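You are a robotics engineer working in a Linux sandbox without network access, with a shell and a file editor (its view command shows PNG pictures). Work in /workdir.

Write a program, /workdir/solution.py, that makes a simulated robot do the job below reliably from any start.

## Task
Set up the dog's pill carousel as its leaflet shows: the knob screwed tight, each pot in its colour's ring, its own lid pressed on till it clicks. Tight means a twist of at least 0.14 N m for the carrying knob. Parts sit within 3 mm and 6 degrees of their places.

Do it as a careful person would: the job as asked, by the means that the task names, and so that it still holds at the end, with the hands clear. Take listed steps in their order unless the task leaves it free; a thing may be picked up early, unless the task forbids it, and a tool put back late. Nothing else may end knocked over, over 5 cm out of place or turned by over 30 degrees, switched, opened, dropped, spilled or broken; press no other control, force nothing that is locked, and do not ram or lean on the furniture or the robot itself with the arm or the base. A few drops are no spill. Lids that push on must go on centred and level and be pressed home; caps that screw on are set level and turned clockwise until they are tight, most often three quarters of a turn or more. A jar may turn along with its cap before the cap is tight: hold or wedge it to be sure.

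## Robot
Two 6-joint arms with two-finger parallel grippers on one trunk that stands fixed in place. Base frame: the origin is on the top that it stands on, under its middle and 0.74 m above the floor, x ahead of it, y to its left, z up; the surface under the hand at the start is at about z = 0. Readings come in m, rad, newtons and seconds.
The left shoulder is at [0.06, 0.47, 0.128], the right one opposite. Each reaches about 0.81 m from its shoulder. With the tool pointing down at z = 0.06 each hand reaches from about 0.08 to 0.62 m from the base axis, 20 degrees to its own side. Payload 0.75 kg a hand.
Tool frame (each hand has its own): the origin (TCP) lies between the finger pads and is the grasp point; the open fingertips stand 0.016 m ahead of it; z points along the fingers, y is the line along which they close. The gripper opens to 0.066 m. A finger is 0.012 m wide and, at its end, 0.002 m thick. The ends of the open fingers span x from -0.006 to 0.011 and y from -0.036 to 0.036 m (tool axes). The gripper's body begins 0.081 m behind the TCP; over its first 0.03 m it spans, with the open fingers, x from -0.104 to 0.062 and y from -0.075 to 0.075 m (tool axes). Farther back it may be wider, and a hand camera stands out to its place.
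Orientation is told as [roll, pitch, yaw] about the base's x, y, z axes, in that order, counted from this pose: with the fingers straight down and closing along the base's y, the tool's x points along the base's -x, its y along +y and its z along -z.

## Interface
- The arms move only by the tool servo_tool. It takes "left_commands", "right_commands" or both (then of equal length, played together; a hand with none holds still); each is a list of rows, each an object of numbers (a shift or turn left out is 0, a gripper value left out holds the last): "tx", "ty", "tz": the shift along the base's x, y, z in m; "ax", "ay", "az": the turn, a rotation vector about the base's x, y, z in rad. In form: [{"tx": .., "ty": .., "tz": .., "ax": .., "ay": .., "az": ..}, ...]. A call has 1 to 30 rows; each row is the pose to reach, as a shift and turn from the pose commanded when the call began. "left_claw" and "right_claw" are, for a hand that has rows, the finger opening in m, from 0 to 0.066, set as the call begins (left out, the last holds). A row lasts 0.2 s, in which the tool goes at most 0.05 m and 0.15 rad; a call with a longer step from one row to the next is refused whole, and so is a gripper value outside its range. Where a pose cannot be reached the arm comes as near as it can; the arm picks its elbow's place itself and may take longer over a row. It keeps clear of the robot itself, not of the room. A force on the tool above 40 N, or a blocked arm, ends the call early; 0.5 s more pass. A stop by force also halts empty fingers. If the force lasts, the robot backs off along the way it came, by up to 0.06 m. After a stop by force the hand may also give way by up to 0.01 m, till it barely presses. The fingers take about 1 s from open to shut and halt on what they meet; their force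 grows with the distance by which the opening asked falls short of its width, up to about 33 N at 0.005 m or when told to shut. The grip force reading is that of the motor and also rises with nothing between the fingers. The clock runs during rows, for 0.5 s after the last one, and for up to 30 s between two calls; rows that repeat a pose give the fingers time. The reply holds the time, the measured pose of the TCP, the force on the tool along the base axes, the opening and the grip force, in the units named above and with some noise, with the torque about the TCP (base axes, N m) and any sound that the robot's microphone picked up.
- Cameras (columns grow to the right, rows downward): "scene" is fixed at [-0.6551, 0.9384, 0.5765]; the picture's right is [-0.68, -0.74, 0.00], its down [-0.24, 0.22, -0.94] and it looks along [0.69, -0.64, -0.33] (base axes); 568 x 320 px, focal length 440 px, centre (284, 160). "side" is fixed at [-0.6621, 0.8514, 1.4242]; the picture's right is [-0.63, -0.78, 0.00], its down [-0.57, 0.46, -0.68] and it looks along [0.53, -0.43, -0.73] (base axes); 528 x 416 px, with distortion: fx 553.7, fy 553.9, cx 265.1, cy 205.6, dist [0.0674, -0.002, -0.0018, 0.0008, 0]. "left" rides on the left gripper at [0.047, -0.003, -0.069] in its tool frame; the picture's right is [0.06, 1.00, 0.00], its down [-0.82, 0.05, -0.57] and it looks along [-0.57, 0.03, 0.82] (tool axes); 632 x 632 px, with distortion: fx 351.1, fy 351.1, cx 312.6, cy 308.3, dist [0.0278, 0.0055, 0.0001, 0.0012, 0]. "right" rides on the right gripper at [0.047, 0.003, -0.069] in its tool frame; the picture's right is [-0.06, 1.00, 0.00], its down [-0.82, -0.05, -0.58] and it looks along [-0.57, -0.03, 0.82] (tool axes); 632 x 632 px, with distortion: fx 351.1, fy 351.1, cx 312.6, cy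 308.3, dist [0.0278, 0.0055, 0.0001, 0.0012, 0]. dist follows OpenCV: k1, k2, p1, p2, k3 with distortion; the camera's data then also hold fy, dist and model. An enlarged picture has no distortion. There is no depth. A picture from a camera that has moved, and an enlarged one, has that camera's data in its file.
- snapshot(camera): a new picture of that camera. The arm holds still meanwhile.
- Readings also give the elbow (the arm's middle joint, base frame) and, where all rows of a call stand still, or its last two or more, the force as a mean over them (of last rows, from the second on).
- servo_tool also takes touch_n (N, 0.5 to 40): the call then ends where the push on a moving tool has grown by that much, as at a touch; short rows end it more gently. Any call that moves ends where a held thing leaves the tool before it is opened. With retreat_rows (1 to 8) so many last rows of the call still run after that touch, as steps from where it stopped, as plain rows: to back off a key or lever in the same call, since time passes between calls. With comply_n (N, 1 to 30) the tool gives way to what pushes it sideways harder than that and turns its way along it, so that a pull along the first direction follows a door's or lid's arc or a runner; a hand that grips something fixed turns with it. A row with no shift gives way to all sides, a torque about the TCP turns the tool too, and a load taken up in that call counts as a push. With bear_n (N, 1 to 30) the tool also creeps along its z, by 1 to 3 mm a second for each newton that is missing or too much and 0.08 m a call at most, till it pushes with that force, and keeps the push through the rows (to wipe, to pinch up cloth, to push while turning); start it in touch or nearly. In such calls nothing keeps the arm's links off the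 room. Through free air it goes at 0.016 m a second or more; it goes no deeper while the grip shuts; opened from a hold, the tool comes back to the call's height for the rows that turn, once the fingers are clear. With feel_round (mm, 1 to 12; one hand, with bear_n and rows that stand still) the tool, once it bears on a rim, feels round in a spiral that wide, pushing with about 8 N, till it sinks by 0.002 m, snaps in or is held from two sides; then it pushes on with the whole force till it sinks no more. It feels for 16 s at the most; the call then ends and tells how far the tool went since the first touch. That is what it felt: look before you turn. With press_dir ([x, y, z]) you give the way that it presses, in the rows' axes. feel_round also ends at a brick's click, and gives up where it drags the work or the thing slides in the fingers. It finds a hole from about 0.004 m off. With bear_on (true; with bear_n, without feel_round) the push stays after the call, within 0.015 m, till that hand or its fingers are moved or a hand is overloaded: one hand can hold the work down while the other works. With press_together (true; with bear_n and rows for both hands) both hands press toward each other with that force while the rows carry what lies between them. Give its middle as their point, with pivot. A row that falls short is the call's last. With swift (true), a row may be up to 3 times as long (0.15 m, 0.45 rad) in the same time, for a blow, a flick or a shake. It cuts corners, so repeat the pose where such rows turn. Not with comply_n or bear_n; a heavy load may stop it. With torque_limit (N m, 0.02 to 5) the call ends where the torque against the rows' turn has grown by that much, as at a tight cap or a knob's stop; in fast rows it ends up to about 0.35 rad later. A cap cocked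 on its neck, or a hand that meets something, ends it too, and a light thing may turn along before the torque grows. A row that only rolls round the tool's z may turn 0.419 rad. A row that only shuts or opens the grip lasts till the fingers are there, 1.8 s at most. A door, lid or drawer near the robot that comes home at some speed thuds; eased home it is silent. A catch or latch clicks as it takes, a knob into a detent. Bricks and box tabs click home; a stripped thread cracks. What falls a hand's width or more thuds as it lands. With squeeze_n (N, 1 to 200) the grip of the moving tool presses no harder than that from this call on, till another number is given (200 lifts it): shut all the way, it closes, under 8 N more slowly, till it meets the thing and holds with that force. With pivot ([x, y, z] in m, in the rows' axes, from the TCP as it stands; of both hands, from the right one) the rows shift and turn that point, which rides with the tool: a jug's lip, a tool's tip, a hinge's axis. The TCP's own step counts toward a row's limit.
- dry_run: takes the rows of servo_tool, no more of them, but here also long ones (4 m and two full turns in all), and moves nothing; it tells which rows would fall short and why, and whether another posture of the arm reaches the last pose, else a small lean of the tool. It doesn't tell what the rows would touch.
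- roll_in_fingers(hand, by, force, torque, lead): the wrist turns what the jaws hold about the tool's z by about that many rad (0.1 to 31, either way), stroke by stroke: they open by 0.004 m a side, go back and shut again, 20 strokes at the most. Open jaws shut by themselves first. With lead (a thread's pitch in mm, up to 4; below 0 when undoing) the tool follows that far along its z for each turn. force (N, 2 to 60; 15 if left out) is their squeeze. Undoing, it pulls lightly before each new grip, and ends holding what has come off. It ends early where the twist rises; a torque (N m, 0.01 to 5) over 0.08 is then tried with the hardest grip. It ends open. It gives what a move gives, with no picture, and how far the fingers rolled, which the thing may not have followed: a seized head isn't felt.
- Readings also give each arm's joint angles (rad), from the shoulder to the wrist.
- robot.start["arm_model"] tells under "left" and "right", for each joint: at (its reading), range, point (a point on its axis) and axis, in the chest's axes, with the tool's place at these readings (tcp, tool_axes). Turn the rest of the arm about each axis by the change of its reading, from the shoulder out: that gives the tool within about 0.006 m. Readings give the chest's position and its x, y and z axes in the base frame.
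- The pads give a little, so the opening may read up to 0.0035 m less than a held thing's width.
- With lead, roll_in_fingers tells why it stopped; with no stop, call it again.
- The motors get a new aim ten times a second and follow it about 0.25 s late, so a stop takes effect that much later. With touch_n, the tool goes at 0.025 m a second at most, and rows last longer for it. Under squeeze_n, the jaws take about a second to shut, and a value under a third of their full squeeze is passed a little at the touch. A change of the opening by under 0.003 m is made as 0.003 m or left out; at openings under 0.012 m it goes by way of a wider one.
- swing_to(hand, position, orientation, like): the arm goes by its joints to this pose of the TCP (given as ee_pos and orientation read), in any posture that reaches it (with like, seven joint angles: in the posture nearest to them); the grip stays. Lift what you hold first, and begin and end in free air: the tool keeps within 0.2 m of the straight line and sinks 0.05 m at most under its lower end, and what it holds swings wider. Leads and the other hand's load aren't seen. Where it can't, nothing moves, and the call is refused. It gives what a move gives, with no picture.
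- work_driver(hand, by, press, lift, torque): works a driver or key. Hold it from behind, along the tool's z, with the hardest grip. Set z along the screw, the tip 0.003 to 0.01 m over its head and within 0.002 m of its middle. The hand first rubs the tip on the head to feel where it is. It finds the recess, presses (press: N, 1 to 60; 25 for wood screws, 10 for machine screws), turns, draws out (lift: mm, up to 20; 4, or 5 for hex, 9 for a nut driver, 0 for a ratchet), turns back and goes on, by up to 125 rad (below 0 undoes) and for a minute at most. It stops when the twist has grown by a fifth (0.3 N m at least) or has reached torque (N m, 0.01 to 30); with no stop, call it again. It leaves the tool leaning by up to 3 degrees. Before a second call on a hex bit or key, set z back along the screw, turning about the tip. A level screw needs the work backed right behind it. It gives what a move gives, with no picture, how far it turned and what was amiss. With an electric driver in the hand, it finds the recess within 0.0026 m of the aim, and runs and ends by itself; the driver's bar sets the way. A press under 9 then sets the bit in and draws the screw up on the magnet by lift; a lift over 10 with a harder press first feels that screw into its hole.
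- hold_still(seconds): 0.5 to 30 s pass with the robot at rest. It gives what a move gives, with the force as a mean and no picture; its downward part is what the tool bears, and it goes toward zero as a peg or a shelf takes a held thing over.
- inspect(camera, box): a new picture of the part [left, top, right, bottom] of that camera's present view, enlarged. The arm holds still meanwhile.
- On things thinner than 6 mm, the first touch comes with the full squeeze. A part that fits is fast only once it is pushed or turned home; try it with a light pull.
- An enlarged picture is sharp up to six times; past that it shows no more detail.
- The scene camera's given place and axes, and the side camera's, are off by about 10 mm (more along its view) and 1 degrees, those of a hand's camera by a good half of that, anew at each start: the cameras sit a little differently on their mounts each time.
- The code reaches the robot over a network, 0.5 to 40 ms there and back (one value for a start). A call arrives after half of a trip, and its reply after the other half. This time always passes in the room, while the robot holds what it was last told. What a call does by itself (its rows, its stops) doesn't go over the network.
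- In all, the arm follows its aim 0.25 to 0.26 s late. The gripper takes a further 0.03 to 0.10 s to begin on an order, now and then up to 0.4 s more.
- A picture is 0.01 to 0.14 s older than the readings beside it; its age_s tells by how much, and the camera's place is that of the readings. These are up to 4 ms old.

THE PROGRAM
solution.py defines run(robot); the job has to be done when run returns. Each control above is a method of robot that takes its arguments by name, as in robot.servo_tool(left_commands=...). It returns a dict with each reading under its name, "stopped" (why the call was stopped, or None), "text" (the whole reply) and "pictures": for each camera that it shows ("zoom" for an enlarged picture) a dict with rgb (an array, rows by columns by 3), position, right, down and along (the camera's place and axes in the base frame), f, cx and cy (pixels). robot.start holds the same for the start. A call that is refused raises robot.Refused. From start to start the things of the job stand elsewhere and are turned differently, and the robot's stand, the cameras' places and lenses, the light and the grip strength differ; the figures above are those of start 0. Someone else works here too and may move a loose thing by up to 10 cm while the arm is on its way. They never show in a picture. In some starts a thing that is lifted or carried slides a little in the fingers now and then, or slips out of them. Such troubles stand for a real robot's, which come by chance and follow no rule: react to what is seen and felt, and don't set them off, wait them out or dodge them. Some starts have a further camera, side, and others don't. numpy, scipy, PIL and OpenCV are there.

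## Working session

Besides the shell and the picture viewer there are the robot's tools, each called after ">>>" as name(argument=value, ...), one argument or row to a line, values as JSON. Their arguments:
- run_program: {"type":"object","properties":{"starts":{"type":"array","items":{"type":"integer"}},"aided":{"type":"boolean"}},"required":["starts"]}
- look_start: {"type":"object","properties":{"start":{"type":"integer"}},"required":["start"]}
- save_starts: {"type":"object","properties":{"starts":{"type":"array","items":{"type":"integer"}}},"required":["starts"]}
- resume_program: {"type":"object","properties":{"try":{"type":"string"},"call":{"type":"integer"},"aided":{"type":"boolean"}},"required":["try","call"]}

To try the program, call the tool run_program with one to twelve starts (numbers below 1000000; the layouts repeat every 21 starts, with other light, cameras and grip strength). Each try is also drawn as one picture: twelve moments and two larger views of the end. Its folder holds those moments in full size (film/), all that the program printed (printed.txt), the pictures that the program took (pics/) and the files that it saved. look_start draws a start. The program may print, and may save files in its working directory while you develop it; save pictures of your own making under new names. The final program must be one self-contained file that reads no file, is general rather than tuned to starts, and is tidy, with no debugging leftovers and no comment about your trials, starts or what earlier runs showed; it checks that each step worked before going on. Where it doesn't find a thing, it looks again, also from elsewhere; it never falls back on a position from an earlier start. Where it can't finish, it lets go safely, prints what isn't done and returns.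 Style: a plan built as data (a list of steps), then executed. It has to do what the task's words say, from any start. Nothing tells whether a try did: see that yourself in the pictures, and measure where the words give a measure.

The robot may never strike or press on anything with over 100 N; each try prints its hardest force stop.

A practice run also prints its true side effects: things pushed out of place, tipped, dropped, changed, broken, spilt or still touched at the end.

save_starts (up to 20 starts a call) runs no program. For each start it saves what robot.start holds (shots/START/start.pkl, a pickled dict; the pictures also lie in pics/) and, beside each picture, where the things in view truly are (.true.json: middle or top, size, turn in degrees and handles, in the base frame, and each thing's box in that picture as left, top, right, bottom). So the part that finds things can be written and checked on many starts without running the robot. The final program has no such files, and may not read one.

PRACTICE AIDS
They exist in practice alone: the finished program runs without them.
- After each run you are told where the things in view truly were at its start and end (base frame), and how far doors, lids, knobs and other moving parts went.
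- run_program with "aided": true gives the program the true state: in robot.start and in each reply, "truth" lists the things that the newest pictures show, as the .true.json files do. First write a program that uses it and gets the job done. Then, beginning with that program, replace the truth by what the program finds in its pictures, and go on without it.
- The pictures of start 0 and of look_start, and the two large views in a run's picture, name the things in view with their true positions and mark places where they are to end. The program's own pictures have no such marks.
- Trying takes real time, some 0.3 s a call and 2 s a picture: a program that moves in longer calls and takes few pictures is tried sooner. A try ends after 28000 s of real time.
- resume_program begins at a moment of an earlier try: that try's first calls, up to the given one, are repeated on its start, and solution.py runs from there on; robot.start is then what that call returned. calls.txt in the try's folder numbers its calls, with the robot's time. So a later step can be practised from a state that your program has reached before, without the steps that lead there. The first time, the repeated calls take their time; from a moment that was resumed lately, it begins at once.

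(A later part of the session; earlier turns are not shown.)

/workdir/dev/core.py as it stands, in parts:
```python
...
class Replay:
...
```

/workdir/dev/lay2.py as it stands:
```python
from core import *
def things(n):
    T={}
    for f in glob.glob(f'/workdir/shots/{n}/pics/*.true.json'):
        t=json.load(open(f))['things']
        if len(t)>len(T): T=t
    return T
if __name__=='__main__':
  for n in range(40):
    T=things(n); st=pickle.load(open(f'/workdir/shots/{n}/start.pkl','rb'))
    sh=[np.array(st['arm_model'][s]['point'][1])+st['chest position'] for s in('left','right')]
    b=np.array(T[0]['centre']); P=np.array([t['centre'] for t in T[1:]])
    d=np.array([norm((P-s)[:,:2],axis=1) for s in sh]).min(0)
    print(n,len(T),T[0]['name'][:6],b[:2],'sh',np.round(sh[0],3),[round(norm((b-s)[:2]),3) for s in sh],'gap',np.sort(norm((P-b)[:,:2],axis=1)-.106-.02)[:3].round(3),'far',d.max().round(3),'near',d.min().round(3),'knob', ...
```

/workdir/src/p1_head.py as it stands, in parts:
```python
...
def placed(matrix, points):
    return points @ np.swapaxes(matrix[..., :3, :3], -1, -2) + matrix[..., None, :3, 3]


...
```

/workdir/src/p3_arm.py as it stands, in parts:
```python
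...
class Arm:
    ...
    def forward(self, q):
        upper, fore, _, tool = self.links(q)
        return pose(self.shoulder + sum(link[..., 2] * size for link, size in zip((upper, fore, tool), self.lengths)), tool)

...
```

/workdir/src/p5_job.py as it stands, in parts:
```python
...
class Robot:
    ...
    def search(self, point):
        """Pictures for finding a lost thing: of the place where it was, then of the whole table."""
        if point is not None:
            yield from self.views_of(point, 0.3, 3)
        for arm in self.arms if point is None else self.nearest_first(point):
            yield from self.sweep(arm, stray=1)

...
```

```bash
cd /workdir; cat dev/k3.py; ls runs/025_start24; cat > dev/dry1.py <<'E'
from core import *
import re
out=pickle.load(open('/workdir/runs/025_start24/dry.pkl','rb'))
R=Job(Replay(24)); arm=R.arms[1]
from collections import Counter
print(Counter(re.sub(r'[\d.]+','',t)[:0]+('body' if "body" in t else 'ok' if 'every' in t else 'joint' if 'joint' in t else t) for q,t in out))
rows=[]
for q,t in out:
    if 'body' in t or 'every' in t:
        T=arm.forward(q); p=T[:3,3]-arm.shoulder*[1,1,0]
        pts=placed(T,BODY_POINTS)-arm.shoulder*[1,1,0]
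        rows.append((np.hypot(*p[:2]),p[2],np.hypot(pts[:,0],pts[:,1]).min(),q,t))
rows.sort(key=lambda r:r[2])
for r in rows:
    if r[2]<.15 and ('body' in r[4] or r[2]<.12): print(np.round(r[:3],3),r[3].round(2),r[4][28:130])
E
cd dev; python dry1.py | head -150
```

```text
from core import *
from lay2 import things
def world(n):
    R=Job(Replay(n)); T=things(n); B=R.bench
    B.base=pose(np.array(T[0]['centre'])*[1,1,0],about(2,np.radians(T[0]['yaw']))); B.backdrop[:]=0.66
    for p,t in zip(B.parts.values(),T[1:]):
        p.pose=pose(np.array(t['centre'])*[1,1,0]) if p.kind!='knob' else None
    return R,T
if __name__=='__main__':
  R,T=world(3); B=R.bench; k=B.parts['knob','grey']; arm=R.arms[1]
  for yaw in np.arange(0,6.28,.39):
    k.pose=lying('knob',np.array(T[-1]['centre']),yaw)
    out=[]
    for lean,pen in RIGHTING_LEANS:
        picks=k.pose@SPINS[::18]@grip_on('knob',lean); out.append(R.cost(arm,picks,OPEN,k).min())
    print(round(yaw,2),np.round(out,1))
calls.txt
dry.pkl
film
film.png
out.txt
pics
printed.txt
solution.py
Counter({'ok': 328, 'body': 120, 'joint': 52})
[0.129 0.074 0.005] [-0.27 -1.16  2.76 -0.14  0.97 -2.89]  row 13, 14 (row 13: the arm would meet the robot's body; short by 0.026 m and 0.07 rad; no clear post
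[0.114 0.086 0.007] [-2.03 -0.76  2.73  0.61  1.62 -2.25]  row 12, 13, 14 (row 12: the arm would meet the robot's body; short by 0.011 m and 0.035 rad; no clear
[0.136 0.034 0.009] [-0.09 -0.45  2.63 -0.04  0.85 -2.85]  row 14 (row 14: the arm would meet the robot's body; short by 0.021 m and 0.017 rad; no clear posture
[0.119 0.067 0.01 ] [ 0.65 -0.52  2.53  0.    1.14  2.91]  row 14 (row 14: the arm would meet the robot's body; short by 0.013 m and 0.0 rad; no clear posture r
[0.134 0.068 0.011] [ 1.59 -0.46  2.49  0.    1.11  2.87] 
[0.12  0.035 0.012] [ 0.22 -0.42  2.6   0.    0.96  2.93]  row 14 (row 14: the arm would meet the robot's body; short by 0.026 m and 0.0 rad; no clear posture r
[0.1   0.022 0.015] [-0.53 -0.48  2.69  0.    0.94 -2.78]  row 13, 14 (row 13: the arm would meet the robot's body; short by 0.021 m and 0.0 rad; no clear postu
[0.101 0.08  0.018] [-0.11 -0.65  2.53  0.    1.26  2.03]  row 14 (row 14: the arm would meet the robot's body; short by 0.028 m and 0.0 rad; no clear posture r
[0.138 0.042 0.019] [ 2.28 -0.55  2.76 -0.68  1.02  1.91]  row 13, 14 (row 13: the arm would meet the robot's body; short by 0.026 m and 0.07 rad; no clear post
[0.127 0.02  0.021] [ 0.11 -0.59  2.78  0.41  0.78 -1.22]  row 13, 14 (row 13: the arm would meet the robot's body; short by 0.03 m and 0.052 rad; no clear post
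[0.142 0.022 0.021] [ 0.28 -0.25  2.78  0.84  0.96 -2.38]  row 12, 13, 14 (row 12: the arm would meet the robot's body; short by 0.017 m and 0.052 rad; no clear
[0.101 0.077 0.021] [ 0.89 -0.64  2.54  0.    1.24 -1.22]  row 14 (row 14: the arm would meet the robot's body; short by 0.03 m and 0.0 rad; no clear posture re
[0.104 0.06  0.022] [-0.37 -0.59  2.58  0.    1.15 -0.95]  row 13, 14 (row 13: the arm would meet the robot's body; short by 0.025 m and 0.0 rad; no clear postu
[0.116 0.02  0.023] [ 1.64 -0.45  2.69 -0.21  0.86  1.4 ]  row 13, 14 (row 13: the arm would meet the robot's body; short by 0.029 m and 0.017 rad; no clear pos
[0.103 0.098 0.023] [-0.35 -0.55  2.52  0.41  1.47  0.89]  row 14 (row 14: the arm would meet the robot's body; short by 0.017 m and 0.035 rad; no clear posture
[0.1   0.089 0.024] [ 0.98 -0.66  2.51  0.    1.3  -1.27]  row 14 (row 14: the arm would meet the robot's body; short by 0.021 m and 0.0 rad; no clear posture r
[0.126 0.053 0.026] [ 0.78 -0.71  2.7  -0.38  1.01 -1.88]  row 14 (row 14: the arm would meet the robot's body; short by 0.034 m and 0.052 rad; no clear posture
[0.106 0.044 0.027] [ 1.39 -0.53  2.62  0.    1.06  1.26]  row 13, 14 (row 13: the arm would meet the robot's body; short by 0.025 m and 0.0 rad; no clear postu
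[0.105 0.055 0.027] [-0.5  -0.57  2.59  0.    1.12  1.28]  row 13, 14 (row 13: the arm would meet the robot's body; short by 0.03 m and 0.0 rad; no clear postur
[0.116 0.088 0.028] [ 1.28 -0.61  2.49  0.05  1.24 -1.1 ]  row 14 (row 14: the arm would meet the robot's body; short by 0.021 m and 0.0 rad; no clear posture r
[0.103 0.08  0.029] [ 1.09 -0.63  2.53  0.    1.25 -0.84]  row 14 (row 14: the arm would meet the robot's body; short by 0.033 m and 0.0 rad; no clear posture r
[0.121 0.087 0.029] [ 1.24 -0.56  2.47  0.    1.23  2.68]  row 14 (row 14: the arm would meet the robot's body; short by 0.008 m and 0.0 rad; no clear posture r
[0.181 0.032 0.03 ] [ 0.17 -0.25  2.53  0.06  0.72  2.84] 
[0.113 0.071 0.03 ] [ 1.62 -0.56  2.53  0.    1.17 -1.19]  row 13, 14 (row 13: the arm would meet the robot's body; short by 0.016 m and 0.0 rad; no clear postu
[0.104 0.07  0.03 ] [ 1.77 -0.59  2.55 -0.11  1.21  1.91]  row 13, 14 (row 13: the arm would meet the robot's body; short by 0.016 m and 0.0 rad; no clear postu
[0.107 0.036 0.031] [-0.49 -0.5   2.64  0.    1.01 -0.86]  row 13, 14 (row 13: the arm would meet the robot's body; short by 0.036 m and 0.0 rad; no clear postu
[0.108 0.061 0.031] [ 0.3  -0.24  2.57  0.48  1.33 -2.57]  row 12, 13, 14 (row 12: the arm would meet the robot's body; short by 0.019 m and 0.052 rad; no clear
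[0.11  0.075 0.031] [ 0.48 -0.59  2.53  0.    1.2   1.86]  row 14 (row 14: the arm would meet the robot's body; short by 0.033 m and 0.0 rad; no clear posture r
[0.102 0.056 0.033] [ 1.65 -0.63  2.61  0.01  1.13 -0.37]  row 13, 14 (row 13: the arm would meet the robot's body; short by 0.017 m and 0.0 rad; no clear postu
[0.142 0.018 0.034] [ 1.48 -0.25  2.58  0.    0.81  2.72]  row 14 (row 14: the arm would meet the robot's body; short by 0.02 m and 0.0 rad; no clear posture re
[0.108 0.071 0.034] [ 0.4  -0.59  2.54  0.    1.19  1.5 ]  row 13, 14 (row 13: the arm would meet the robot's body; short by 0.008 m and 0.0 rad; no clear postu
[0.116 0.052 0.034] [ 0.38 -0.5   2.57  0.    1.07  1.96]  row 13, 14 (row 13: the arm would meet the robot's body; short by 0.023 m and 0.0 rad; no clear postu
[0.121 0.053 0.035] [-0.82 -0.52  2.59  0.17  1.05 -1.46]  row 13, 14 (row 13: the arm would meet the robot's body; short by 0.027 m and 0.017 rad; no clear pos
[0.11  0.035 0.035] [ 1.18 -0.48  2.63  0.    0.99  1.77]  row 13, 14 (row 13: the arm would meet the robot's body; short by 0.026 m and 0.0 rad; no clear postu
[0.151 0.083 0.035] [-0.24 -0.7   2.68  0.71  1.17  1.41]  row 14 (row 14: the arm would meet the robot's body; short by 0.007 m and 0.017 rad; no clear posture
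[0.111 0.079 0.036] [ 1.33 -0.59  2.52  0.    1.22 -1.63]  row 13, 14 (row 13: the arm would meet the robot's body; short by 0.006 m and 0.0 rad; no clear postu
[0.141 0.041 0.036] [ 0.24 -0.34  2.54  0.    0.95  2.7 ]  row 14 (row 14: the arm would meet the robot's body; short by 0.016 m and 0.0 rad; no clear posture r
[0.107 0.034 0.036] [ 1.57 -0.49  2.64 -0.    0.99 -0.77]  row 13, 14 (row 13: the arm would meet the robot's body; short by 0.03 m and 0.0 rad; no clear postur
[0.152 0.062 0.038] [ 0.15 -0.35  2.46  0.    1.04  2.72] 
[0.11  0.08  0.038] [-0.32 -0.6   2.51  0.    1.23  0.77]  row 14 (row 14: the arm would meet the robot's body; short by 0.029 m and 0.0 rad; no clear posture r
[0.109 0.052 0.039] [-0.05 -0.54  2.59  0.    1.09 -2.3 ]  row 13, 14 (row 13: the arm would meet the robot's body; short by 0.021 m and 0.0 rad; no clear postu
[0.118 0.02  0.039] [ 0.71 -0.38  2.64  0.    0.87 -1.28]  row 13, 14 (row 13: the arm would meet the robot's body; short by 0.035 m and 0.0 rad; no clear postu
[0.111 0.085 0.039] [-0.05 -0.59  2.49 -0.02  1.26 -0.78]  row 14 (row 14: the arm would meet the robot's body; short by 0.022 m and 0.0 rad; no clear posture r
[0.121 0.026 0.04 ] [-0.62 -0.41  2.65  0.23  0.9   1.47]  row 12, 13, 14 (row 12: the arm would meet the robot's body; short by 0.004 m and 0.0 rad; no clear p
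[0.106 0.038 0.04 ] [-0.35 -0.51  2.63  0.    1.02  2.48]  row 13, 14 (row 13: the arm would meet the robot's body; short by 0.02 m and 0.0 rad; no clear postur
[0.141 0.051 0.04 ] [-0.48 -0.58  2.63  0.18  0.89 -0.71]  row 14 (row 14: the arm would meet the robot's body; short by 0.007 m and 0.017 rad; no clear posture
[0.12  0.083 0.042] [ 0.54 -0.51  2.47  0.03  1.23 -2.6 ]  row 14 (row 14: the arm would meet the robot's body; short by 0.022 m and 0.0 rad; no clear posture r
[0.119 0.052 0.042] [ 0.61 -0.49  2.57  0.04  1.05 -1.44]  row 13, 14 (row 13: the arm would meet the robot's body; short by 0.023 m and 0.0 rad; no clear postu
[0.104 0.059 0.042] [ 0.71 -0.59  2.58  0.    1.14 -0.1 ]  row 14 (row 14: the arm would meet the robot's body; short by 0.028 m and 0.0 rad; no clear posture r
[0.115 0.026 0.042] [ 1.06 -0.42  2.64  0.    0.92  2.29]  row 13, 14 (row 13: the arm would meet the robot's body; short by 0.013 m and 0.0 rad; no clear postu
[0.105 0.079 0.043] [-0.21 -0.62  2.52  0.    1.24  2.4 ]  row 14 (row 14: the arm would meet the robot's body; short by 0.029 m and 0.0 rad; no clear posture r
[0.121 0.051 0.043] [ 0.81 -0.25  2.57  0.49  1.21  0.69]  row 13, 14 (row 13: the arm would meet the robot's body; short by 0.026 m and 0.07 rad; no clear post
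[0.12  0.022 0.043] [ 0.51 -0.37  2.64  0.    0.88 -1.35]  row 13, 14 (row 13: the arm would meet the robot's body; short by 0.034 m and 0.0 rad; no clear postu
[0.17  0.063 0.044] [ 0.68 -0.28  2.41  0.    1.01  2.8 ] 
[0.126 0.045 0.044] [ 0.29 -0.43  2.57  0.    1.   -2.06]  row 13, 14 (row 13: the arm would meet the robot's body; short by 0.01 m and 0.0 rad; no clear postur
[0.128 0.034 0.044] [ 1.46 -0.38  2.59  0.    0.94 -1.19]  row 13, 14 (row 13: the arm would meet the robot's body; short by 0.014 m and 0.0 rad; no clear postu
[0.102 0.067 0.044] [-0.13 -0.61  2.57  0.    1.19 -0.61]  row 13, 14 (row 13: the arm would meet the robot's body; short by 0.014 m and 0.0 rad; no clear postu
[0.244 0.097 0.045] [ 1.29 -0.54  2.72  1.29  0.29 -1.5 ] 
[0.16  0.077 0.045] [-0.64 -0.41  2.61  0.73  1.19 -2.1 ]  row 14 (row 14: the arm would meet the robot's body; short by 0.01 m and 0.035 rad; no clear posture 
[0.121 0.08  0.045] [ 0.14 -0.54  2.49  0.    1.2  -1.46]  row 14 (row 14: the arm would meet the robot's body; short by 0.029 m and 0.0 rad; no clear posture r
[0.116 0.079 0.045] [-1.07 -0.24  2.47  0.43  1.4  -2.55]  row 13, 14 (row 13: the arm would meet the robot's body; short by 0.025 m and 0.07 rad; no clear post
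[0.149 0.096 0.046] [ 0.66 -0.54  2.49 -0.45  1.21  1.69] 
[0.108 0.065 0.046] [ 0.58 -0.58  2.56  0.    1.16 -0.09]  row 14 (row 14: the arm would meet the robot's body; short by 0.027 m and 0.0 rad; no clear posture r
[0.191 0.036 0.046] [-0.03 -0.36  2.63  0.43  0.58  2.19]  row 14 (row 14: the arm would meet the robot's body; short by 0.007 m and 0.017 rad; no clear posture
[0.123 0.041 0.046] [ 1.   -0.43  2.58  0.    0.99 -0.82]  row 13, 14 (row 13: the arm would meet the robot's body; short by 0.004 m and 0.0 rad; no clear postu
[0.127 0.082 0.047] [-0.22 -0.39  2.51  0.48  1.33  0.88]  row 14 (row 14: the arm would meet the robot's body; short by 0.03 m and 0.07 rad; no clear posture r
[0.112 0.088 0.047] [ 0.88 -0.6   2.49  0.    1.26  0.29]  row 14 (row 14: the arm would meet the robot's body; short by 0.016 m and 0.0 rad; no clear posture r
[0.139 0.064 0.048] [-0.16 -0.48  2.53 -0.18  1.05 -1.82]  row 14 (row 14: the arm would meet the robot's body; short by 0.031 m and 0.035 rad; no clear posture
[0.11  0.042 0.048] [-0.44 -0.5   2.61  0.    1.03 -0.12]  row 14 (row 14: the arm would meet the robot's body; short by 0.023 m and 0.0 rad; no clear posture r
[0.124 0.086 0.049] [-0.32 -0.54  2.47  0.    1.21  1.69]  row 14 (row 14: the arm would meet the robot's body; short by 0.021 m and 0.0 rad; no clear posture r
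[0.125 0.033 0.049] [ 1.09 -0.39  2.6   0.    0.93  1.76]  row 13, 14 (row 13: the arm would meet the robot's body; short by 0.019 m and 0.0 rad; no clear postu
[0.122 0.053 0.049] [-0.54 -0.36  2.51  0.16  1.12 -2.35]  row 13, 14 (row 13: the arm would meet the robot's body; short by 0.018 m and 0.017 rad; no clear pos
[0.151 0.099 0.051] [-0.08 -0.44  2.37  0.    1.21 -2.62] 
[0.237 0.04  0.051] [ 1.17 -0.23  2.57  0.38  0.34  2.54]  row 14 (row 14: the arm would meet the robot's body; short by 0.008 m and 0.035 rad; no clear posture
[0.205 0.074 0.051] [-0.07 -0.5   2.61  0.64  0.68 -1.19] 
[0.121 0.043 0.054] [-0.21 -0.3   2.52 -0.17  1.08  2.46]  row 13, 14 (row 13: the arm would meet the robot's body; short by 0.015 m and 0.017 rad; no clear pos
[0.123 0.054 0.055] [ 0.66 -0.53  2.58 -0.05  1.04  0.67]  row 13, 14 (row 13: the arm would meet the robot's body; short by 0.007 m and 0.0 rad; no clear postu
[0.131 0.052 0.056] [ 0.88 -0.34  2.54 -0.33  1.1  -1.01]  row 13, 14 (row 13: the arm would meet the robot's body; short by 0.016 m and 0.035 rad; no clear pos
[0.138 0.055 0.056] [ 0.02 -0.4   2.51  0.    1.03  1.92]  row 14 (row 14: the arm would meet the robot's body; short by 0.025 m and 0.0 rad; no clear posture r
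[0.138 0.023 0.056] [ 0.71 -0.29  2.58  0.    0.85 -1.91]  row 13, 14 (row 13: the arm would meet the robot's body; short by 0.017 m and 0.0 rad; no clear postu
[0.118 0.084 0.057] [ 1.63 -0.57  2.48  0.    1.22  0.55]  row 14 (row 14: the arm would meet the robot's body; short by 0.015 m and 0.0 rad; no clear posture r
[0.151 0.038 0.057] [ 0.1  -0.32  2.6  -0.5   0.93 -1.23]  row 13, 14 (row 13: the arm would meet the robot's body; short by 0.011 m and 0.017 rad; no clear pos
[0.12  0.041 0.057] [ 0.34 -0.45  2.59  0.    1.   -0.62]  row 13, 14 (row 13: the arm would meet the robot's body; short by 0.015 m and 0.0 rad; no clear postu
[0.225 0.099 0.057] [ 0.79 -0.59  2.6  -0.11  0.48  0.16] 
[0.162 0.095 0.057] [-0.81 -0.17  2.57  0.83  1.42  0.64] 
[0.141 0.043 0.058] [ 0.05 -0.35  2.53  0.    0.96  1.23]  row 14 (row 14: the arm would meet the robot's body; short by 0.028 m and 0.0 rad; no clear posture r
[0.172 0.057 0.058] [ 0.23 -0.26  2.42  0.    0.98 -2.67] 
[0.182 0.086 0.058] [ 0.43 -0.28  2.32  0.    1.1   2.76] 
[0.16  0.085 0.059] [ 0.31 -0.47  2.49 -0.43  1.11 -1.5 ] 
[0.191 0.052 0.059] [ 1.45 -0.16  2.37  0.    0.93  2.93] 
[0.133 0.024 0.06 ] [ 0.2  -0.32  2.6   0.    0.86 -0.74]  row 13, 14 (row 13: the arm would meet the robot's body; short by 0.011 m and 0.0 rad; no clear postu
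[0.135 0.063 0.06 ] [-0.54 -0.43  2.5   0.    1.07  1.66]  row 13, 14 (row 13: the arm would meet the robot's body; short by 0.005 m and 0.0 rad; no clear postu
[0.132 0.03  0.06 ] [ 2.39  0.06  2.51 -0.54  1.17  2.7 ]  row 13, 14 (row 13: the arm would meet the robot's body; short by 0.028 m and 0.087 rad; no clear pos
[0.141 0.042 0.06 ] [ 0.4  -0.36  2.56 -0.2   0.94 -1.53]  row 13, 14 (row 13: the arm would meet the robot's body; short by 0.005 m and 0.0 rad; no clear postu
[0.143 0.084 0.06 ] [ 0.87 -0.45  2.43  0.    1.16 -2.04]  row 14 (row 14: the arm would meet the robot's body; short by 0.012 m and 0.0 rad; no clear posture r
[0.157 0.086 0.06 ] [ 0.8  -0.39  2.39  0.    1.14  2.57] 
[0.123 0.085 0.061] [ 1.59 -0.54  2.47  0.    1.21  0.06] 
[0.122 0.084 0.062] [ 0.78 -0.55  2.48  0.    1.21 -0.59]  row 14 (row 14: the arm would meet the robot's body; short by 0.022 m and 0.0 rad; no clear posture r
[0.166 0.078 0.064] [ 0.11 -0.43  2.5  -0.45  1.05 -1.51] 
[0.125 0.093 0.064] [-0.25 -0.55  2.45  0.    1.24  0.58]  row 14 (row 14: the arm would meet the robot's body; short by 0.012 m and 0.0 rad; no clear posture r
[0.126 0.087 0.065] [ 1.47 -0.53  2.46  0.    1.21 -0.56]  row 14 (row 14: the arm would meet the robot's body; short by 0.018 m and 0.0 rad; no clear posture r
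[0.133 0.035 0.065] [-0.4  -0.28  2.53  0.09  0.98  0.64]  row 13, 14 (row 13: the arm would meet the robot's body; short by 0.009 m and 0.0 rad; no clear postu
[0.129 0.077 0.065] [ 0.61 -0.5   2.48  0.    1.16 -0.2 ] 
[0.189 0.048 0.065] [-0.46 -0.16  2.39  0.    0.92 -2.74] 
[0.15  0.044 0.066] [ 1.55 -0.31  2.51  0.    0.94  1.16]  row 14 (row 14: the arm would meet the robot's body; short by 0.021 m and 0.0 rad; no clear posture r
[0.151 0.045 0.066] [ 0.88 -0.36  2.54 -0.11  0.91 -2.12]  row 14 (row 14: the arm would meet the robot's body; short by 0.023 m and 0.017 rad; no clear posture
[0.146 0.09  0.066] [-0.06 -0.44  2.41  0.    1.18 -1.31]  row 14 (row 14: the arm would meet the robot's body; short by 0.005 m and 0.0 rad; no clear posture r
[0.172 0.044 0.066] [ 0.54 -0.21  2.44 -0.01  0.92  2.61] 
[0.147 0.026 0.066] [ 1.19 -0.24  2.54  0.07  0.86  1.16]  row 14 (row 14: the arm would meet the robot's body; short by 0.024 m and 0.017 rad; no clear posture
[0.119 0.039 0.067] [ 1.13 -0.1   2.45 -0.23  1.17  2.74]  row 14 (row 14: the arm would meet the robot's body; short by 0.033 m and 0.052 rad; no clear posture
[0.132 0.052 0.067] [ 0.04 -0.42  2.54  0.    1.03  0.21]  row 14 (row 14: the arm would meet the robot's body; short by 0.005 m and 0.0 rad; no clear posture r
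[0.151 0.048 0.068] [-0.12 -0.32  2.5   0.    0.96 -2.02]  row 14 (row 14: the arm would meet the robot's body; short by 0.023 m and 0.0 rad; no clear posture r
[0.15  0.033 0.068] [-0.31 -0.26  2.57  0.41  0.92  1.18]  row 13, 14 (row 13: the arm would meet the robot's body; short by 0.005 m and 0.017 rad; no clear pos
[0.132 0.091 0.068] [ 0.75 -0.51  2.44  0.    1.22  0.6 ]  row 14 (row 14: the arm would meet the robot's body; short by 0.011 m and 0.0 rad; no clear posture r
[0.161 0.081 0.07 ] [-0.09 -0.4   2.46 -0.38  1.11  1.72]  row 14 (row 14: the arm would meet the robot's body; short by 0.004 m and 0.0 rad; no clear posture r
[0.164 0.046 0.071] [ 1.46 -0.26  2.46  0.    0.93  2.52] 
[0.161 0.03  0.071] [ 0.3  -0.02  2.58  0.75  1.05  0.63]  row 13, 14 (row 13: the arm would meet the robot's body; short by 0.013 m and 0.052 rad; no clear pos
[0.142 0.057 0.071] [ 0.52 -0.39  2.5   0.    1.03 -2.4 ]  row 14 (row 14: the arm would meet the robot's body; short by 0.017 m and 0.0 rad; no clear posture r
[0.149 0.023 0.071] [ 1.45 -0.24  2.55  0.    0.83 -0.79]  row 14 (row 14: the arm would meet the robot's body; short by 0.028 m and 0.0 rad; no clear posture r
[0.183 0.037 0.073] [ 1.98 -0.22  2.58 -0.68  0.83  1.9 ] 
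[0.14  0.018 0.074] [-0.52 -0.26  2.59  0.    0.81  0.32]  row 14 (row 14: the arm would meet the robot's body; short by 0.015 m and 0.0 rad; no clear posture r
[0.154 0.084 0.074] [ 0.73 -0.39  2.4   0.    1.13  2.19] 
[0.201 0.06  0.075] [ 0.73 -0.29  2.67  1.04  0.9   1.04]  row 14 (row 14: the arm would meet the robot's body; short by 0.016 m and 0.105 rad; no clear posture
[0.15  0.052 0.075] [ 1.96  0.02  2.45 -0.59  1.26 -0.52]  row 14 (row 14: the arm would meet the robot's body; short by 0.026 m and 0.105 rad; no clear posture
[0.137 0.092 0.075] [ 1.38 -0.49  2.42  0.    1.21 -0.04] 
[0.161 0.046 0.076] [ 0.84 -0.27  2.47  0.    0.94 -1.11]  row 14 (row 14: the arm would meet the robot's body; short by 0.013 m and 0.0 rad; no clear posture r
[0.152 0.026 0.077] [ 0.61 -0.24  2.53  0.    0.84  1.47]  row 14 (row 14: the arm would meet the robot's body; short by 0.032 m and 0.0 rad; no clear posture r
[0.188 0.044 0.078] [ 0.22 -0.36  2.57 -0.21  0.67  0.61] 
[0.239 0.084 0.079] [ 0.49 -0.38  2.53  0.67  0.6  -1.15] 
[0.15  0.097 0.079] [-0.43 -0.44  2.38  0.    1.2  -0.68] 
[0.152 0.092 0.08 ] [-0.57 -0.42  2.39  0.    1.17  2.36] 
[0.162 0.039 0.08 ] [ 0.5  -0.22  2.47  0.08  0.92  1.14]  row 14 (row 14: the arm would meet the robot's body; short by 0.018 m and 0.0 rad; no clear posture r
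[0.196 0.088 0.081] [-0.11 -0.3   2.33 -0.07  1.02 -2.49] 
[0.164 0.035 0.081] [ 0.69 -0.22  2.48  0.    0.88 -1.93]  row 14 (row 14: the arm would meet the robot's body; short by 0.021 m and 0.0 rad; no clear posture r
[0.167 0.073 0.083] [-1.1   0.06  2.47  0.76  1.36  0.51]  row 13, 14 (row 13: the arm would meet the robot's body; short by 0.004 m and 0.017 rad; no clear pos
[0.2   0.086 0.083] [-1.17 -0.32  2.51  0.78  1.05  1.21] 
[0.147 0.048 0.083] [ 0.8  -0.34  2.5   0.    0.97 -0.46] 
[0.206 0.036 0.084] [ 0.13 -0.07  2.36  0.    0.85 -2.7 ] 
[0.143 0.026 0.084] [-0.33 -0.19  2.51  0.07  0.92  0.52]  row 14 (row 14: the arm would meet the robot's body; short by 0.023 m and 0.017 rad; no clear posture
[0.156 0.049 0.085] [0.42 0.01 2.41 0.51 1.21 0.58]  row 14 (row 14: the arm would meet the robot's body; short by 0.018 m and 0.07 rad; no clear posture 
[0.257 0.073 0.085] [ 1.76 -0.29  2.56 -0.9   0.43  1.3 ] 
[0.167 0.067 0.086] [-0.17 -0.3   2.41  0.    1.03  2.42] 
[0.124 0.03  0.086] [ 1.5  -0.08  2.44  0.    1.1   0.01] 
[0.267 0.047 0.087] [ 1.69 -0.13  2.61 -1.52  0.39  1.99] 
[0.154 0.049 0.087] [ 2.28  0.02  2.39 -0.49  1.23  2.59]  row 14 (row 14: the arm would meet the robot's body; short by 0.021 m and 0.07 rad; no clear posture 
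[0.182 0.09  0.087] [ 0.01 -0.07  2.17 -0.11  1.33  2.83] 
[0.169 0.034 0.087] [ 0.95 -0.2   2.47  0.    0.87  0.88]  row 14 (row 14: the arm would meet the robot's body; short by 0.009 m and 0.0 rad; no clear posture r
[0.152 0.067 0.089] [ 1.35 -0.37  2.45  0.    1.06 -0.57] 
[0.152 0.026 0.089] [ 0.37 -0.23  2.53  0.    0.84 -0.47]  row 14 (row 14: the arm would meet the robot's body; short by 0.012 m and 0.0 rad; no clear posture rException ignored on flushing sys.stdout:
BrokenPipeError: [Errno 32] Broken pipe
```

```bash
cd /workdir/dev; cat > dry2.py <<'E'
from core import *
import re
out=pickle.load(open('/workdir/runs/025_start24/dry.pkl','rb'))
R=Job(Replay(24)); arm=R.arms[1]
D=[(q,'body' in t, float(re.search(r'short by ([\d.]+)',t).group(1)) if 'body' in t else 0,t) for q,t in out if 'body' in t or 'every' in t]
Q=np.array([d[0] for d in D]); bad=np.array([d[1] for d in D]); sh=np.array([d[2] for d in D])
T=arm.forward(Q); T[:,:3,3]-=arm.shoulder*[1,1,0]
from scipy.optimize import minimize
def cl(x):
    out=[]
    for z,r,px in x[2:].reshape(-1,3):
        p=placed(T,np.array([[px,0,z]]))[:,0]
        out.append(np.sqrt(p[:,0]**2+p[:,1]**2+(p[:,2]-np.clip(p[:,2],x[0],x[1]))**2)-r)
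    return np.min(out,0)
def loss(x):
    c=cl(x); return np.logaddexp(0,np.where(bad,c,-c)/0.002).sum()
for n,x0 in ((1,[0,.1,-.05,.13,0]),(2,[0,.1,-.02,.13,0,-.1,.12,0]),(3,[0,.1,0,.12,0,-.06,.13,0,-.12,.12,0])):
    best=min((minimize(loss,np.array(x0)+np.random.default_rng(k).normal(0,.015,len(x0)),method='Powell') for k in range(8)),key=lambda r:r.fun)
    c=cl(best.x); print(n,best.x.round(3),best.fun,((c<0)!=bad).sum(),'worst bad',np.sort(c[bad])[-6:].round(3),'worst ok',np.sort(c[~bad])[:6].round(3))
for i in np.argsort(-np.where(bad,c,-c))[:12]: print(Q[i].round(2),T[i,:3,3].round(3),c[i].round(3),D[i][3][28:110])
E
python dry2.py
```

```text
1 [-2.623  2.68  -0.053  0.158 -0.007] 224.9505231106188 34 worst bad [0.014 0.016 0.021 0.029 0.038 0.048] worst ok [-0.031 -0.027 -0.021 -0.018 -0.017 -0.014]
2 [-36.763   0.039  -0.044   0.168  -0.006  -0.159   0.197  -0.021] 92.39353032558503 21 worst bad [0.008 0.01  0.01  0.01  0.01  0.012] worst ok [-0.021 -0.021 -0.011 -0.01  -0.01  -0.007]
3 [ 2.602  0.053  0.023  0.137 -0.009 -0.105  0.186 -0.005 -4.321  2.489 -0.009] 83.17562885736437 23 worst bad [0.005 0.007 0.008 0.011 0.012 0.013] worst ok [-0.022 -0.012 -0.008 -0.008 -0.006 -0.006]
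[-0.81 -0.17  2.57  0.83  1.42  0.64] [0.154 0.049 0.095] -0.022 
[ 1.17 -0.23  2.57  0.38  0.34  2.54] [0.068 0.227 0.04 ] 0.013  row 14 (row 14: the arm would meet the robot's body; short by 0.008 m and 0.035 r
[-0.09 -0.4   2.46 -0.38  1.11  1.72] [ 0.141 -0.079  0.081] 0.012  row 14 (row 14: the arm would meet the robot's body; short by 0.004 m and 0.0 rad
[ 1.59 -0.46  2.49  0.    1.11  2.87] [-0.003  0.134  0.068] -0.012 
[-0.06 -0.44  2.41  0.    1.18 -1.31] [ 0.146 -0.009  0.09 ] 0.011  row 14 (row 14: the arm would meet the robot's body; short by 0.005 m and 0.0 rad
[ 1.98 -0.22  2.58 -0.68  0.83  1.9 ] [0.022 0.182 0.037] -0.008 
[ 0.47 -0.21  2.46  0.    0.89  1.37] [0.152 0.078 0.039] 0.008  row 14 (row 14: the arm would meet the robot's body; short by 0.01 m and 0.0 rad;
[ 1.5  -0.08  2.44  0.    1.1   0.01] [0.008 0.123 0.03 ] -0.008 
[ 0.95 -0.2   2.47  0.    0.87  0.88] [0.099 0.137 0.034] 0.007  row 14 (row 14: the arm would meet the robot's body; short by 0.009 m and 0.0 rad
[ 1.59 -0.54  2.47  0.    1.21  0.06] [-0.003  0.123  0.085] -0.006 
[ 0.17 -0.25  2.53  0.06  0.72  2.84] [0.177 0.037 0.032] -0.006 
[ 2.28  0.02  2.39 -0.49  1.23  2.59] [-0.015  0.154  0.049] 0.005  row 14 (row 14: the arm would meet the robot's body; short by 0.021 m and 0.07 ra
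```

```bash
cd /workdir/dev; cat lay2.py | head -30; cat > lay3.py <<'E'
from core import *
from lay2 import things
rows={}
for n in range(100):
    R=Job(Replay(n)); T=things(n)
    d=[(min(norm((np.array(t['centre'])-a.shoulder)[:2]) for a in R.arms),t['name'] if 'name' in t else '',np.round(t['centre'],3).tolist(),t.get('yaw')) for t in T]
    rows[n]=(R.arms[0].shoulder.round(3).tolist(),d[0][2],round(d[0][0],2),min(d[1:15])[0].round(3),max(d[1:15])[0].round(3),d[-1][0].round(3),d[-1][2][:2],d[-1][3],len(T))
for l in range(21):
    for n in range(l,100,21)[:2]: print(n,*rows[n])
E
python lay3.py
```

```text
from core import *
def things(n):
    T={}
    for f in glob.glob(f'/workdir/shots/{n}/pics/*.true.json'):
        t=json.load(open(f))['things']
        if len(t)>len(T): T=t
    return T
if __name__=='__main__':
  for n in range(40):
    T=things(n); st=pickle.load(open(f'/workdir/shots/{n}/start.pkl','rb'))
    sh=[np.array(st['arm_model'][s]['point'][1])+st['chest position'] for s in('left','right')]
    b=np.array(T[0]['centre']); P=np.array([t['centre'] for t in T[1:]])
    d=np.array([norm((P-s)[:,:2],axis=1) for s in sh]).min(0)
    print(n,len(T),T[0]['name'][:6],b[:2],'sh',np.round(sh[0],3),[round(norm((b-s)[:2]),3) for s in sh],'gap',np.sort(norm((P-b)[:,:2],axis=1)-.106-.02)[:3].round(3),'far',d.max().round(3),'near',d.min().round(3),'knob',T[-1]['centre'][:2],T[-1]['tilt'])
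0 [0.06, 0.47, 0.128] [0.252, -0.151, 0.016] 0.37 0.15 0.588 0.486 [0.54, -0.395] -124.0 16
21 [0.06, 0.47, 0.128] [0.252, -0.151, 0.016] 0.37 0.15 0.588 0.486 [0.54, -0.395] -124.0 16
1 [0.06, 0.47, 0.128] [0.235, -0.142, 0.016] 0.37 0.151 0.537 0.21 [0.214, -0.328] -52.0 16
22 [0.06, 0.47, 0.128] [0.235, -0.142, 0.016] 0.37 0.151 0.537 0.21 [0.214, -0.328] -52.0 16
2 [0.06, 0.47, 0.128] [0.318, -0.156, 0.016] 0.41 0.218 0.554 0.147 [0.203, -0.437] -95.0 16
23 [0.06, 0.47, 0.128] [0.318, -0.156, 0.016] 0.41 0.219 0.554 0.147 [0.203, -0.437] -95.0 16
3 [0.06, 0.47, 0.128] [0.328, -0.071, 0.016] 0.48 0.185 0.568 0.166 [0.216, -0.526] 129.0 16
24 [0.06, 0.47, 0.128] [0.328, -0.071, 0.016] 0.48 0.185 0.568 0.166 [0.216, -0.526] 129.0 16
4 [0.06, 0.47, 0.128] [0.338, -0.072, 0.016] 0.49 0.214 0.643 0.313 [0.311, -0.283] 56.0 16
25 [0.06, 0.47, 0.128] [0.338, -0.072, 0.016] 0.49 0.214 0.643 0.313 [0.311, -0.283] 56.0 16
5 [0.06, 0.47, 0.128] [0.334, 0.019, 0.016] 0.53 0.224 0.6 0.465 [0.512, -0.362] -168.0 16
26 [0.06, 0.47, 0.128] [0.334, 0.019, 0.016] 0.53 0.224 0.6 0.465 [0.512, -0.362] -168.0 16
6 [0.06, 0.47, 0.128] [0.323, -0.066, 0.016] 0.48 0.22 0.582 0.31 [0.142, -0.171] -75.0 16
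27 [0.06, 0.47, 0.128] [0.323, -0.066, 0.016] 0.48 0.22 0.582 0.31 [0.142, -0.171] -75.0 16
7 [0.06, 0.47, 0.128] [0.253, -0.05, 0.016] 0.46 0.18 0.6 0.392 [0.427, -0.331] 151.0 16
28 [0.06, 0.47, 0.128] [0.253, -0.05, 0.016] 0.46 0.18 0.6 0.393 [0.427, -0.331] 151.0 16
8 [0.06, 0.47, 0.128] [0.225, -0.07, 0.016] 0.43 0.175 0.466 0.175 [0.232, -0.437] 7.0 16
29 [0.06, 0.47, 0.128] [0.225, -0.07, 0.016] 0.43 0.175 0.466 0.175 [0.232, -0.437] 7.0 16
9 [0.06, 0.47, 0.128] [0.363, 0.016, 0.016] 0.55 0.188 0.505 0.429 [0.452, -0.295] -80.0 16
30 [0.06, 0.47, 0.128] [0.363, 0.016, 0.016] 0.55 0.189 0.505 0.429 [0.452, -0.295] -80.0 16
10 [0.06, 0.47, 0.128] [0.221, -0.055, 0.016] 0.45 0.155 0.566 0.402 [0.443, -0.348] -137.0 16
31 [0.06, 0.47, 0.128] [0.221, -0.055, 0.016] 0.45 0.155 0.566 0.402 [0.443, -0.348] -137.0 16
11 [0.06, 0.47, 0.128] [0.221, -0.077, 0.016] 0.42 0.171 0.632 0.397 [0.452, -0.535] -50.0 16
32 [0.06, 0.47, 0.128] [0.221, -0.077, 0.016] 0.42 0.171 0.631 0.397 [0.452, -0.535] -50.0 16
12 [0.06, 0.47, 0.128] [0.283, -0.072, 0.016] 0.46 0.261 0.559 0.215 [0.271, -0.43] -43.0 16
33 [0.06, 0.47, 0.128] [0.283, -0.072, 0.016] 0.46 0.261 0.559 0.215 [0.271, -0.43] -43.0 16
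13 [0.06, 0.47, 0.128] [0.2, -0.12, 0.016] 0.38 0.133 0.512 0.156 [0.214, -0.444] -114.0 16
34 [0.06, 0.47, 0.128] [0.2, -0.12, 0.016] 0.38 0.133 0.512 0.156 [0.214, -0.444] -114.0 16
14 [0.06, 0.47, 0.128] [0.182, -0.095, 0.016] 0.39 0.154 0.475 0.311 [0.33, -0.316] -148.0 16
35 [0.06, 0.47, 0.128] [0.182, -0.095, 0.016] 0.39 0.155 0.475 0.311 [0.33, -0.316] -148.0 16
15 [0.06, 0.47, 0.128] [0.341, -0.046, 0.016] 0.51 0.156 0.594 0.438 [0.415, -0.213] 148.0 16
36 [0.06, 0.47, 0.128] [0.341, -0.046, 0.016] 0.51 0.156 0.594 0.438 [0.415, -0.213] 148.0 16
16 [0.06, 0.47, 0.128] [0.378, -0.073, 0.016] 0.51 0.183 0.51 0.156 [0.198, -0.398] 94.0 16
37 [0.06, 0.47, 0.128] [0.378, -0.073, 0.016] 0.51 0.183 0.51 0.156 [0.198, -0.398] 94.0 16
17 [0.06, 0.47, 0.128] [0.252, -0.083, 0.016] 0.43 0.194 0.52 0.344 [0.344, -0.276] 138.0 16
38 [0.06, 0.47, 0.128] [0.252, -0.083, 0.016] 0.43 0.194 0.521 0.344 [0.344, -0.276] 138.0 16
18 [0.06, 0.47, 0.128] [0.443, -0.054, 0.016] 0.57 0.209 0.536 0.495 [0.496, -0.235] 149.0 16
39 [0.06, 0.47, 0.128] [0.443, -0.054, 0.016] 0.57 0.209 0.536 0.495 [0.496, -0.235] 149.0 16
19 [0.06, 0.47, 0.128] [0.174, -0.022, 0.016] 0.46 0.161 0.52 0.329 [0.371, -0.361] 52.0 16
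40 [0.06, 0.47, 0.128] [0.174, -0.022, 0.016] 0.46 0.161 0.52 0.33 [0.371, -0.361] 52.0 16
20 [0.06, 0.47, 0.128] [0.43, -0.061, 0.016] 0.55 0.148 0.574 0.295 [0.354, -0.494] -40.0 16
41 [0.06, 0.47, 0.128] [0.43, -0.061, 0.016] 0.55 0.148 0.574 0.295 [0.354, -0.494] -40.0 16
```

```bash
cd /workdir/dev; cat > dry3.py <<'E'
from core import *
import re
out=pickle.load(open('/workdir/runs/025_start24/dry.pkl','rb'))
R=Job(Replay(24)); arm=R.arms[1]
D=[(q,'body' in t, float(re.search(r'short by ([\d.]+)',t).group(1)) if 'body' in t else 0,t) for q,t in out if 'body' in t or 'every' in t]
Q=np.array([d[0] for d in D]); bad=np.array([d[1] for d in D]); sh=np.array([d[2] for d in D])
T=arm.forward(Q); T[:,:3,3]-=arm.shoulder*[1,1,0]
import matplotlib; matplotlib.use('Agg'); import matplotlib.pyplot as plt
f,ax=plt.subplots(2,2,figsize=(16,13)); ax=ax.ravel()
v=np.abs(T[:,2,2])>.999
r=np.hypot(T[:,0,3],T[:,1,3]); z=T[:,2,3]
c=np.where(bad,'r','g')
ax[0].scatter(r[v],z[v],c=c[v]); ax[0].set_title('vertical r,z')
ax[1].scatter(r[v&(z<.05)],Q[v&(z<.05),5],c=c[v&(z<.05)]); ax[1].set_title('r, roll')
ax[2].scatter(T[v&(z<.05),0,3],T[v&(z<.05),1,3],c=c[v&(z<.05)]); ax[2].set_aspect('equal')
p=placed(T,np.array([[0,0,-.09]]))[:,0]
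ax[3].scatter(np.hypot(p[:,0],p[:,1]),p[:,2],c=c); ax[3].set_title('palm')
for a in ax: a.grid()
plt.savefig('t.png',dpi=70)
E
python dry3.py
```

```text
Traceback (most recent call last):
  File "/workdir/dev/dry3.py", line 8, in <module>
    import matplotlib; matplotlib.use('Agg'); import matplotlib.pyplot as plt
    ^^^^^^^^^^^^^^^^^
ModuleNotFoundError: No module named 'matplotlib'
```

View /workdir/dev/t.png

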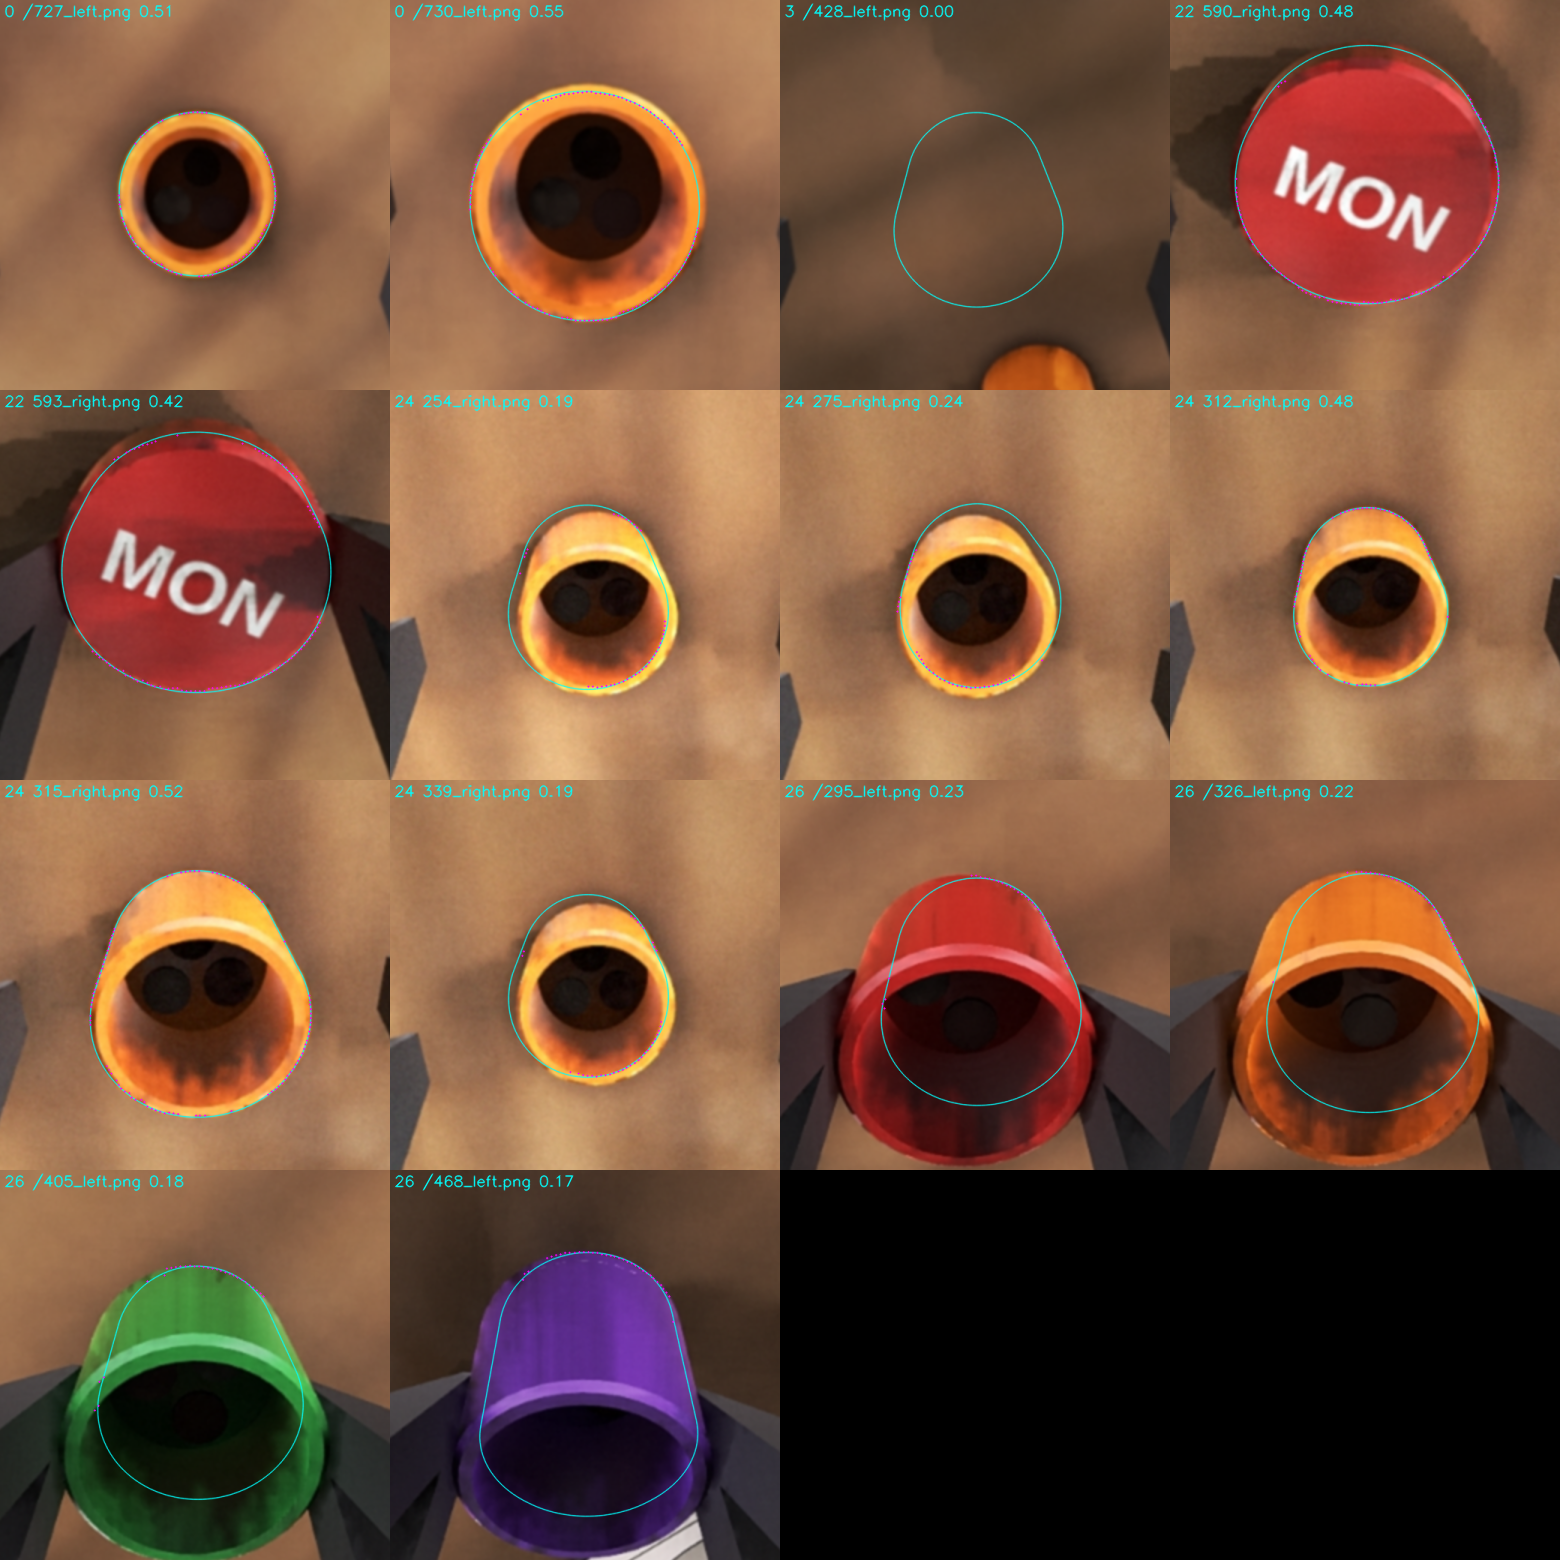

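```bash
cd /workdir/dev; cat > plot.py <<'E'
import numpy as np,cv2
def scatter(x,y,bad,title,W=600,H=500):
    im=np.full((H,W,3),255,np.uint8); x0,x1,y0,y1=x.min(),x.max(),y.min(),y.max()
    fx=lambda v:int(50+(v-x0)/(x1-x0)*(W-70)); fy=lambda v:int(H-30-(v-y0)/(y1-y0)*(H-60))
    for v in np.linspace(x0,x1,7): cv2.line(im,(fx(v),20),(fx(v),H-25),(220,)*3); cv2.putText(im,f'{v:.3f}',(fx(v)-20,H-8),0,.4,(0,0,0))
    for v in np.linspace(y0,y1,7): cv2.line(im,(45,fy(v)),(W,fy(v)),(220,)*3); cv2.putText(im,f'{v:.3f}',(0,fy(v)),0,.4,(0,0,0))
    for a,b,c in zip(x,y,bad): cv2.circle(im,(fx(a),fy(b)),4,(0,0,255) if c else (0,160,0),-1)
    cv2.putText(im,title,(60,15),0,.5,(0,0,0)); return im
def sheet(ims,n=2,f='t.png'):
    while len(ims)%n: ims.append(np.zeros_like(ims[0]))
    cv2.imwrite(f,np.vstack([np.hstack(ims[i:i+n]) for i in range(0,len(ims),n)]))
E
python - <<'E'
s=open('dry3.py').read(); s=s[:s.index('import matplotlib')]
s+='''from plot import *
v=np.abs(T[:,2,2])>.999
r=np.hypot(T[:,0,3],T[:,1,3]); z=T[:,2,3]; l=v&(z<.055)
p=placed(T,np.array([[0,0,-.09]]))[:,0]
sheet([scatter(r[v],z[v],bad[v],'vertical r,z'),scatter(r[l],Q[l,5],bad[l],'r roll'),scatter(T[l,0,3],T[l,1,3],bad[l],'xy'),scatter(np.hypot(p[:,0],p[:,1]),p[:,2],bad,'palm r z')])
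'''
open('dry3.py','w').write(s)
E
python dry3.py
```

```text
(no output)
```

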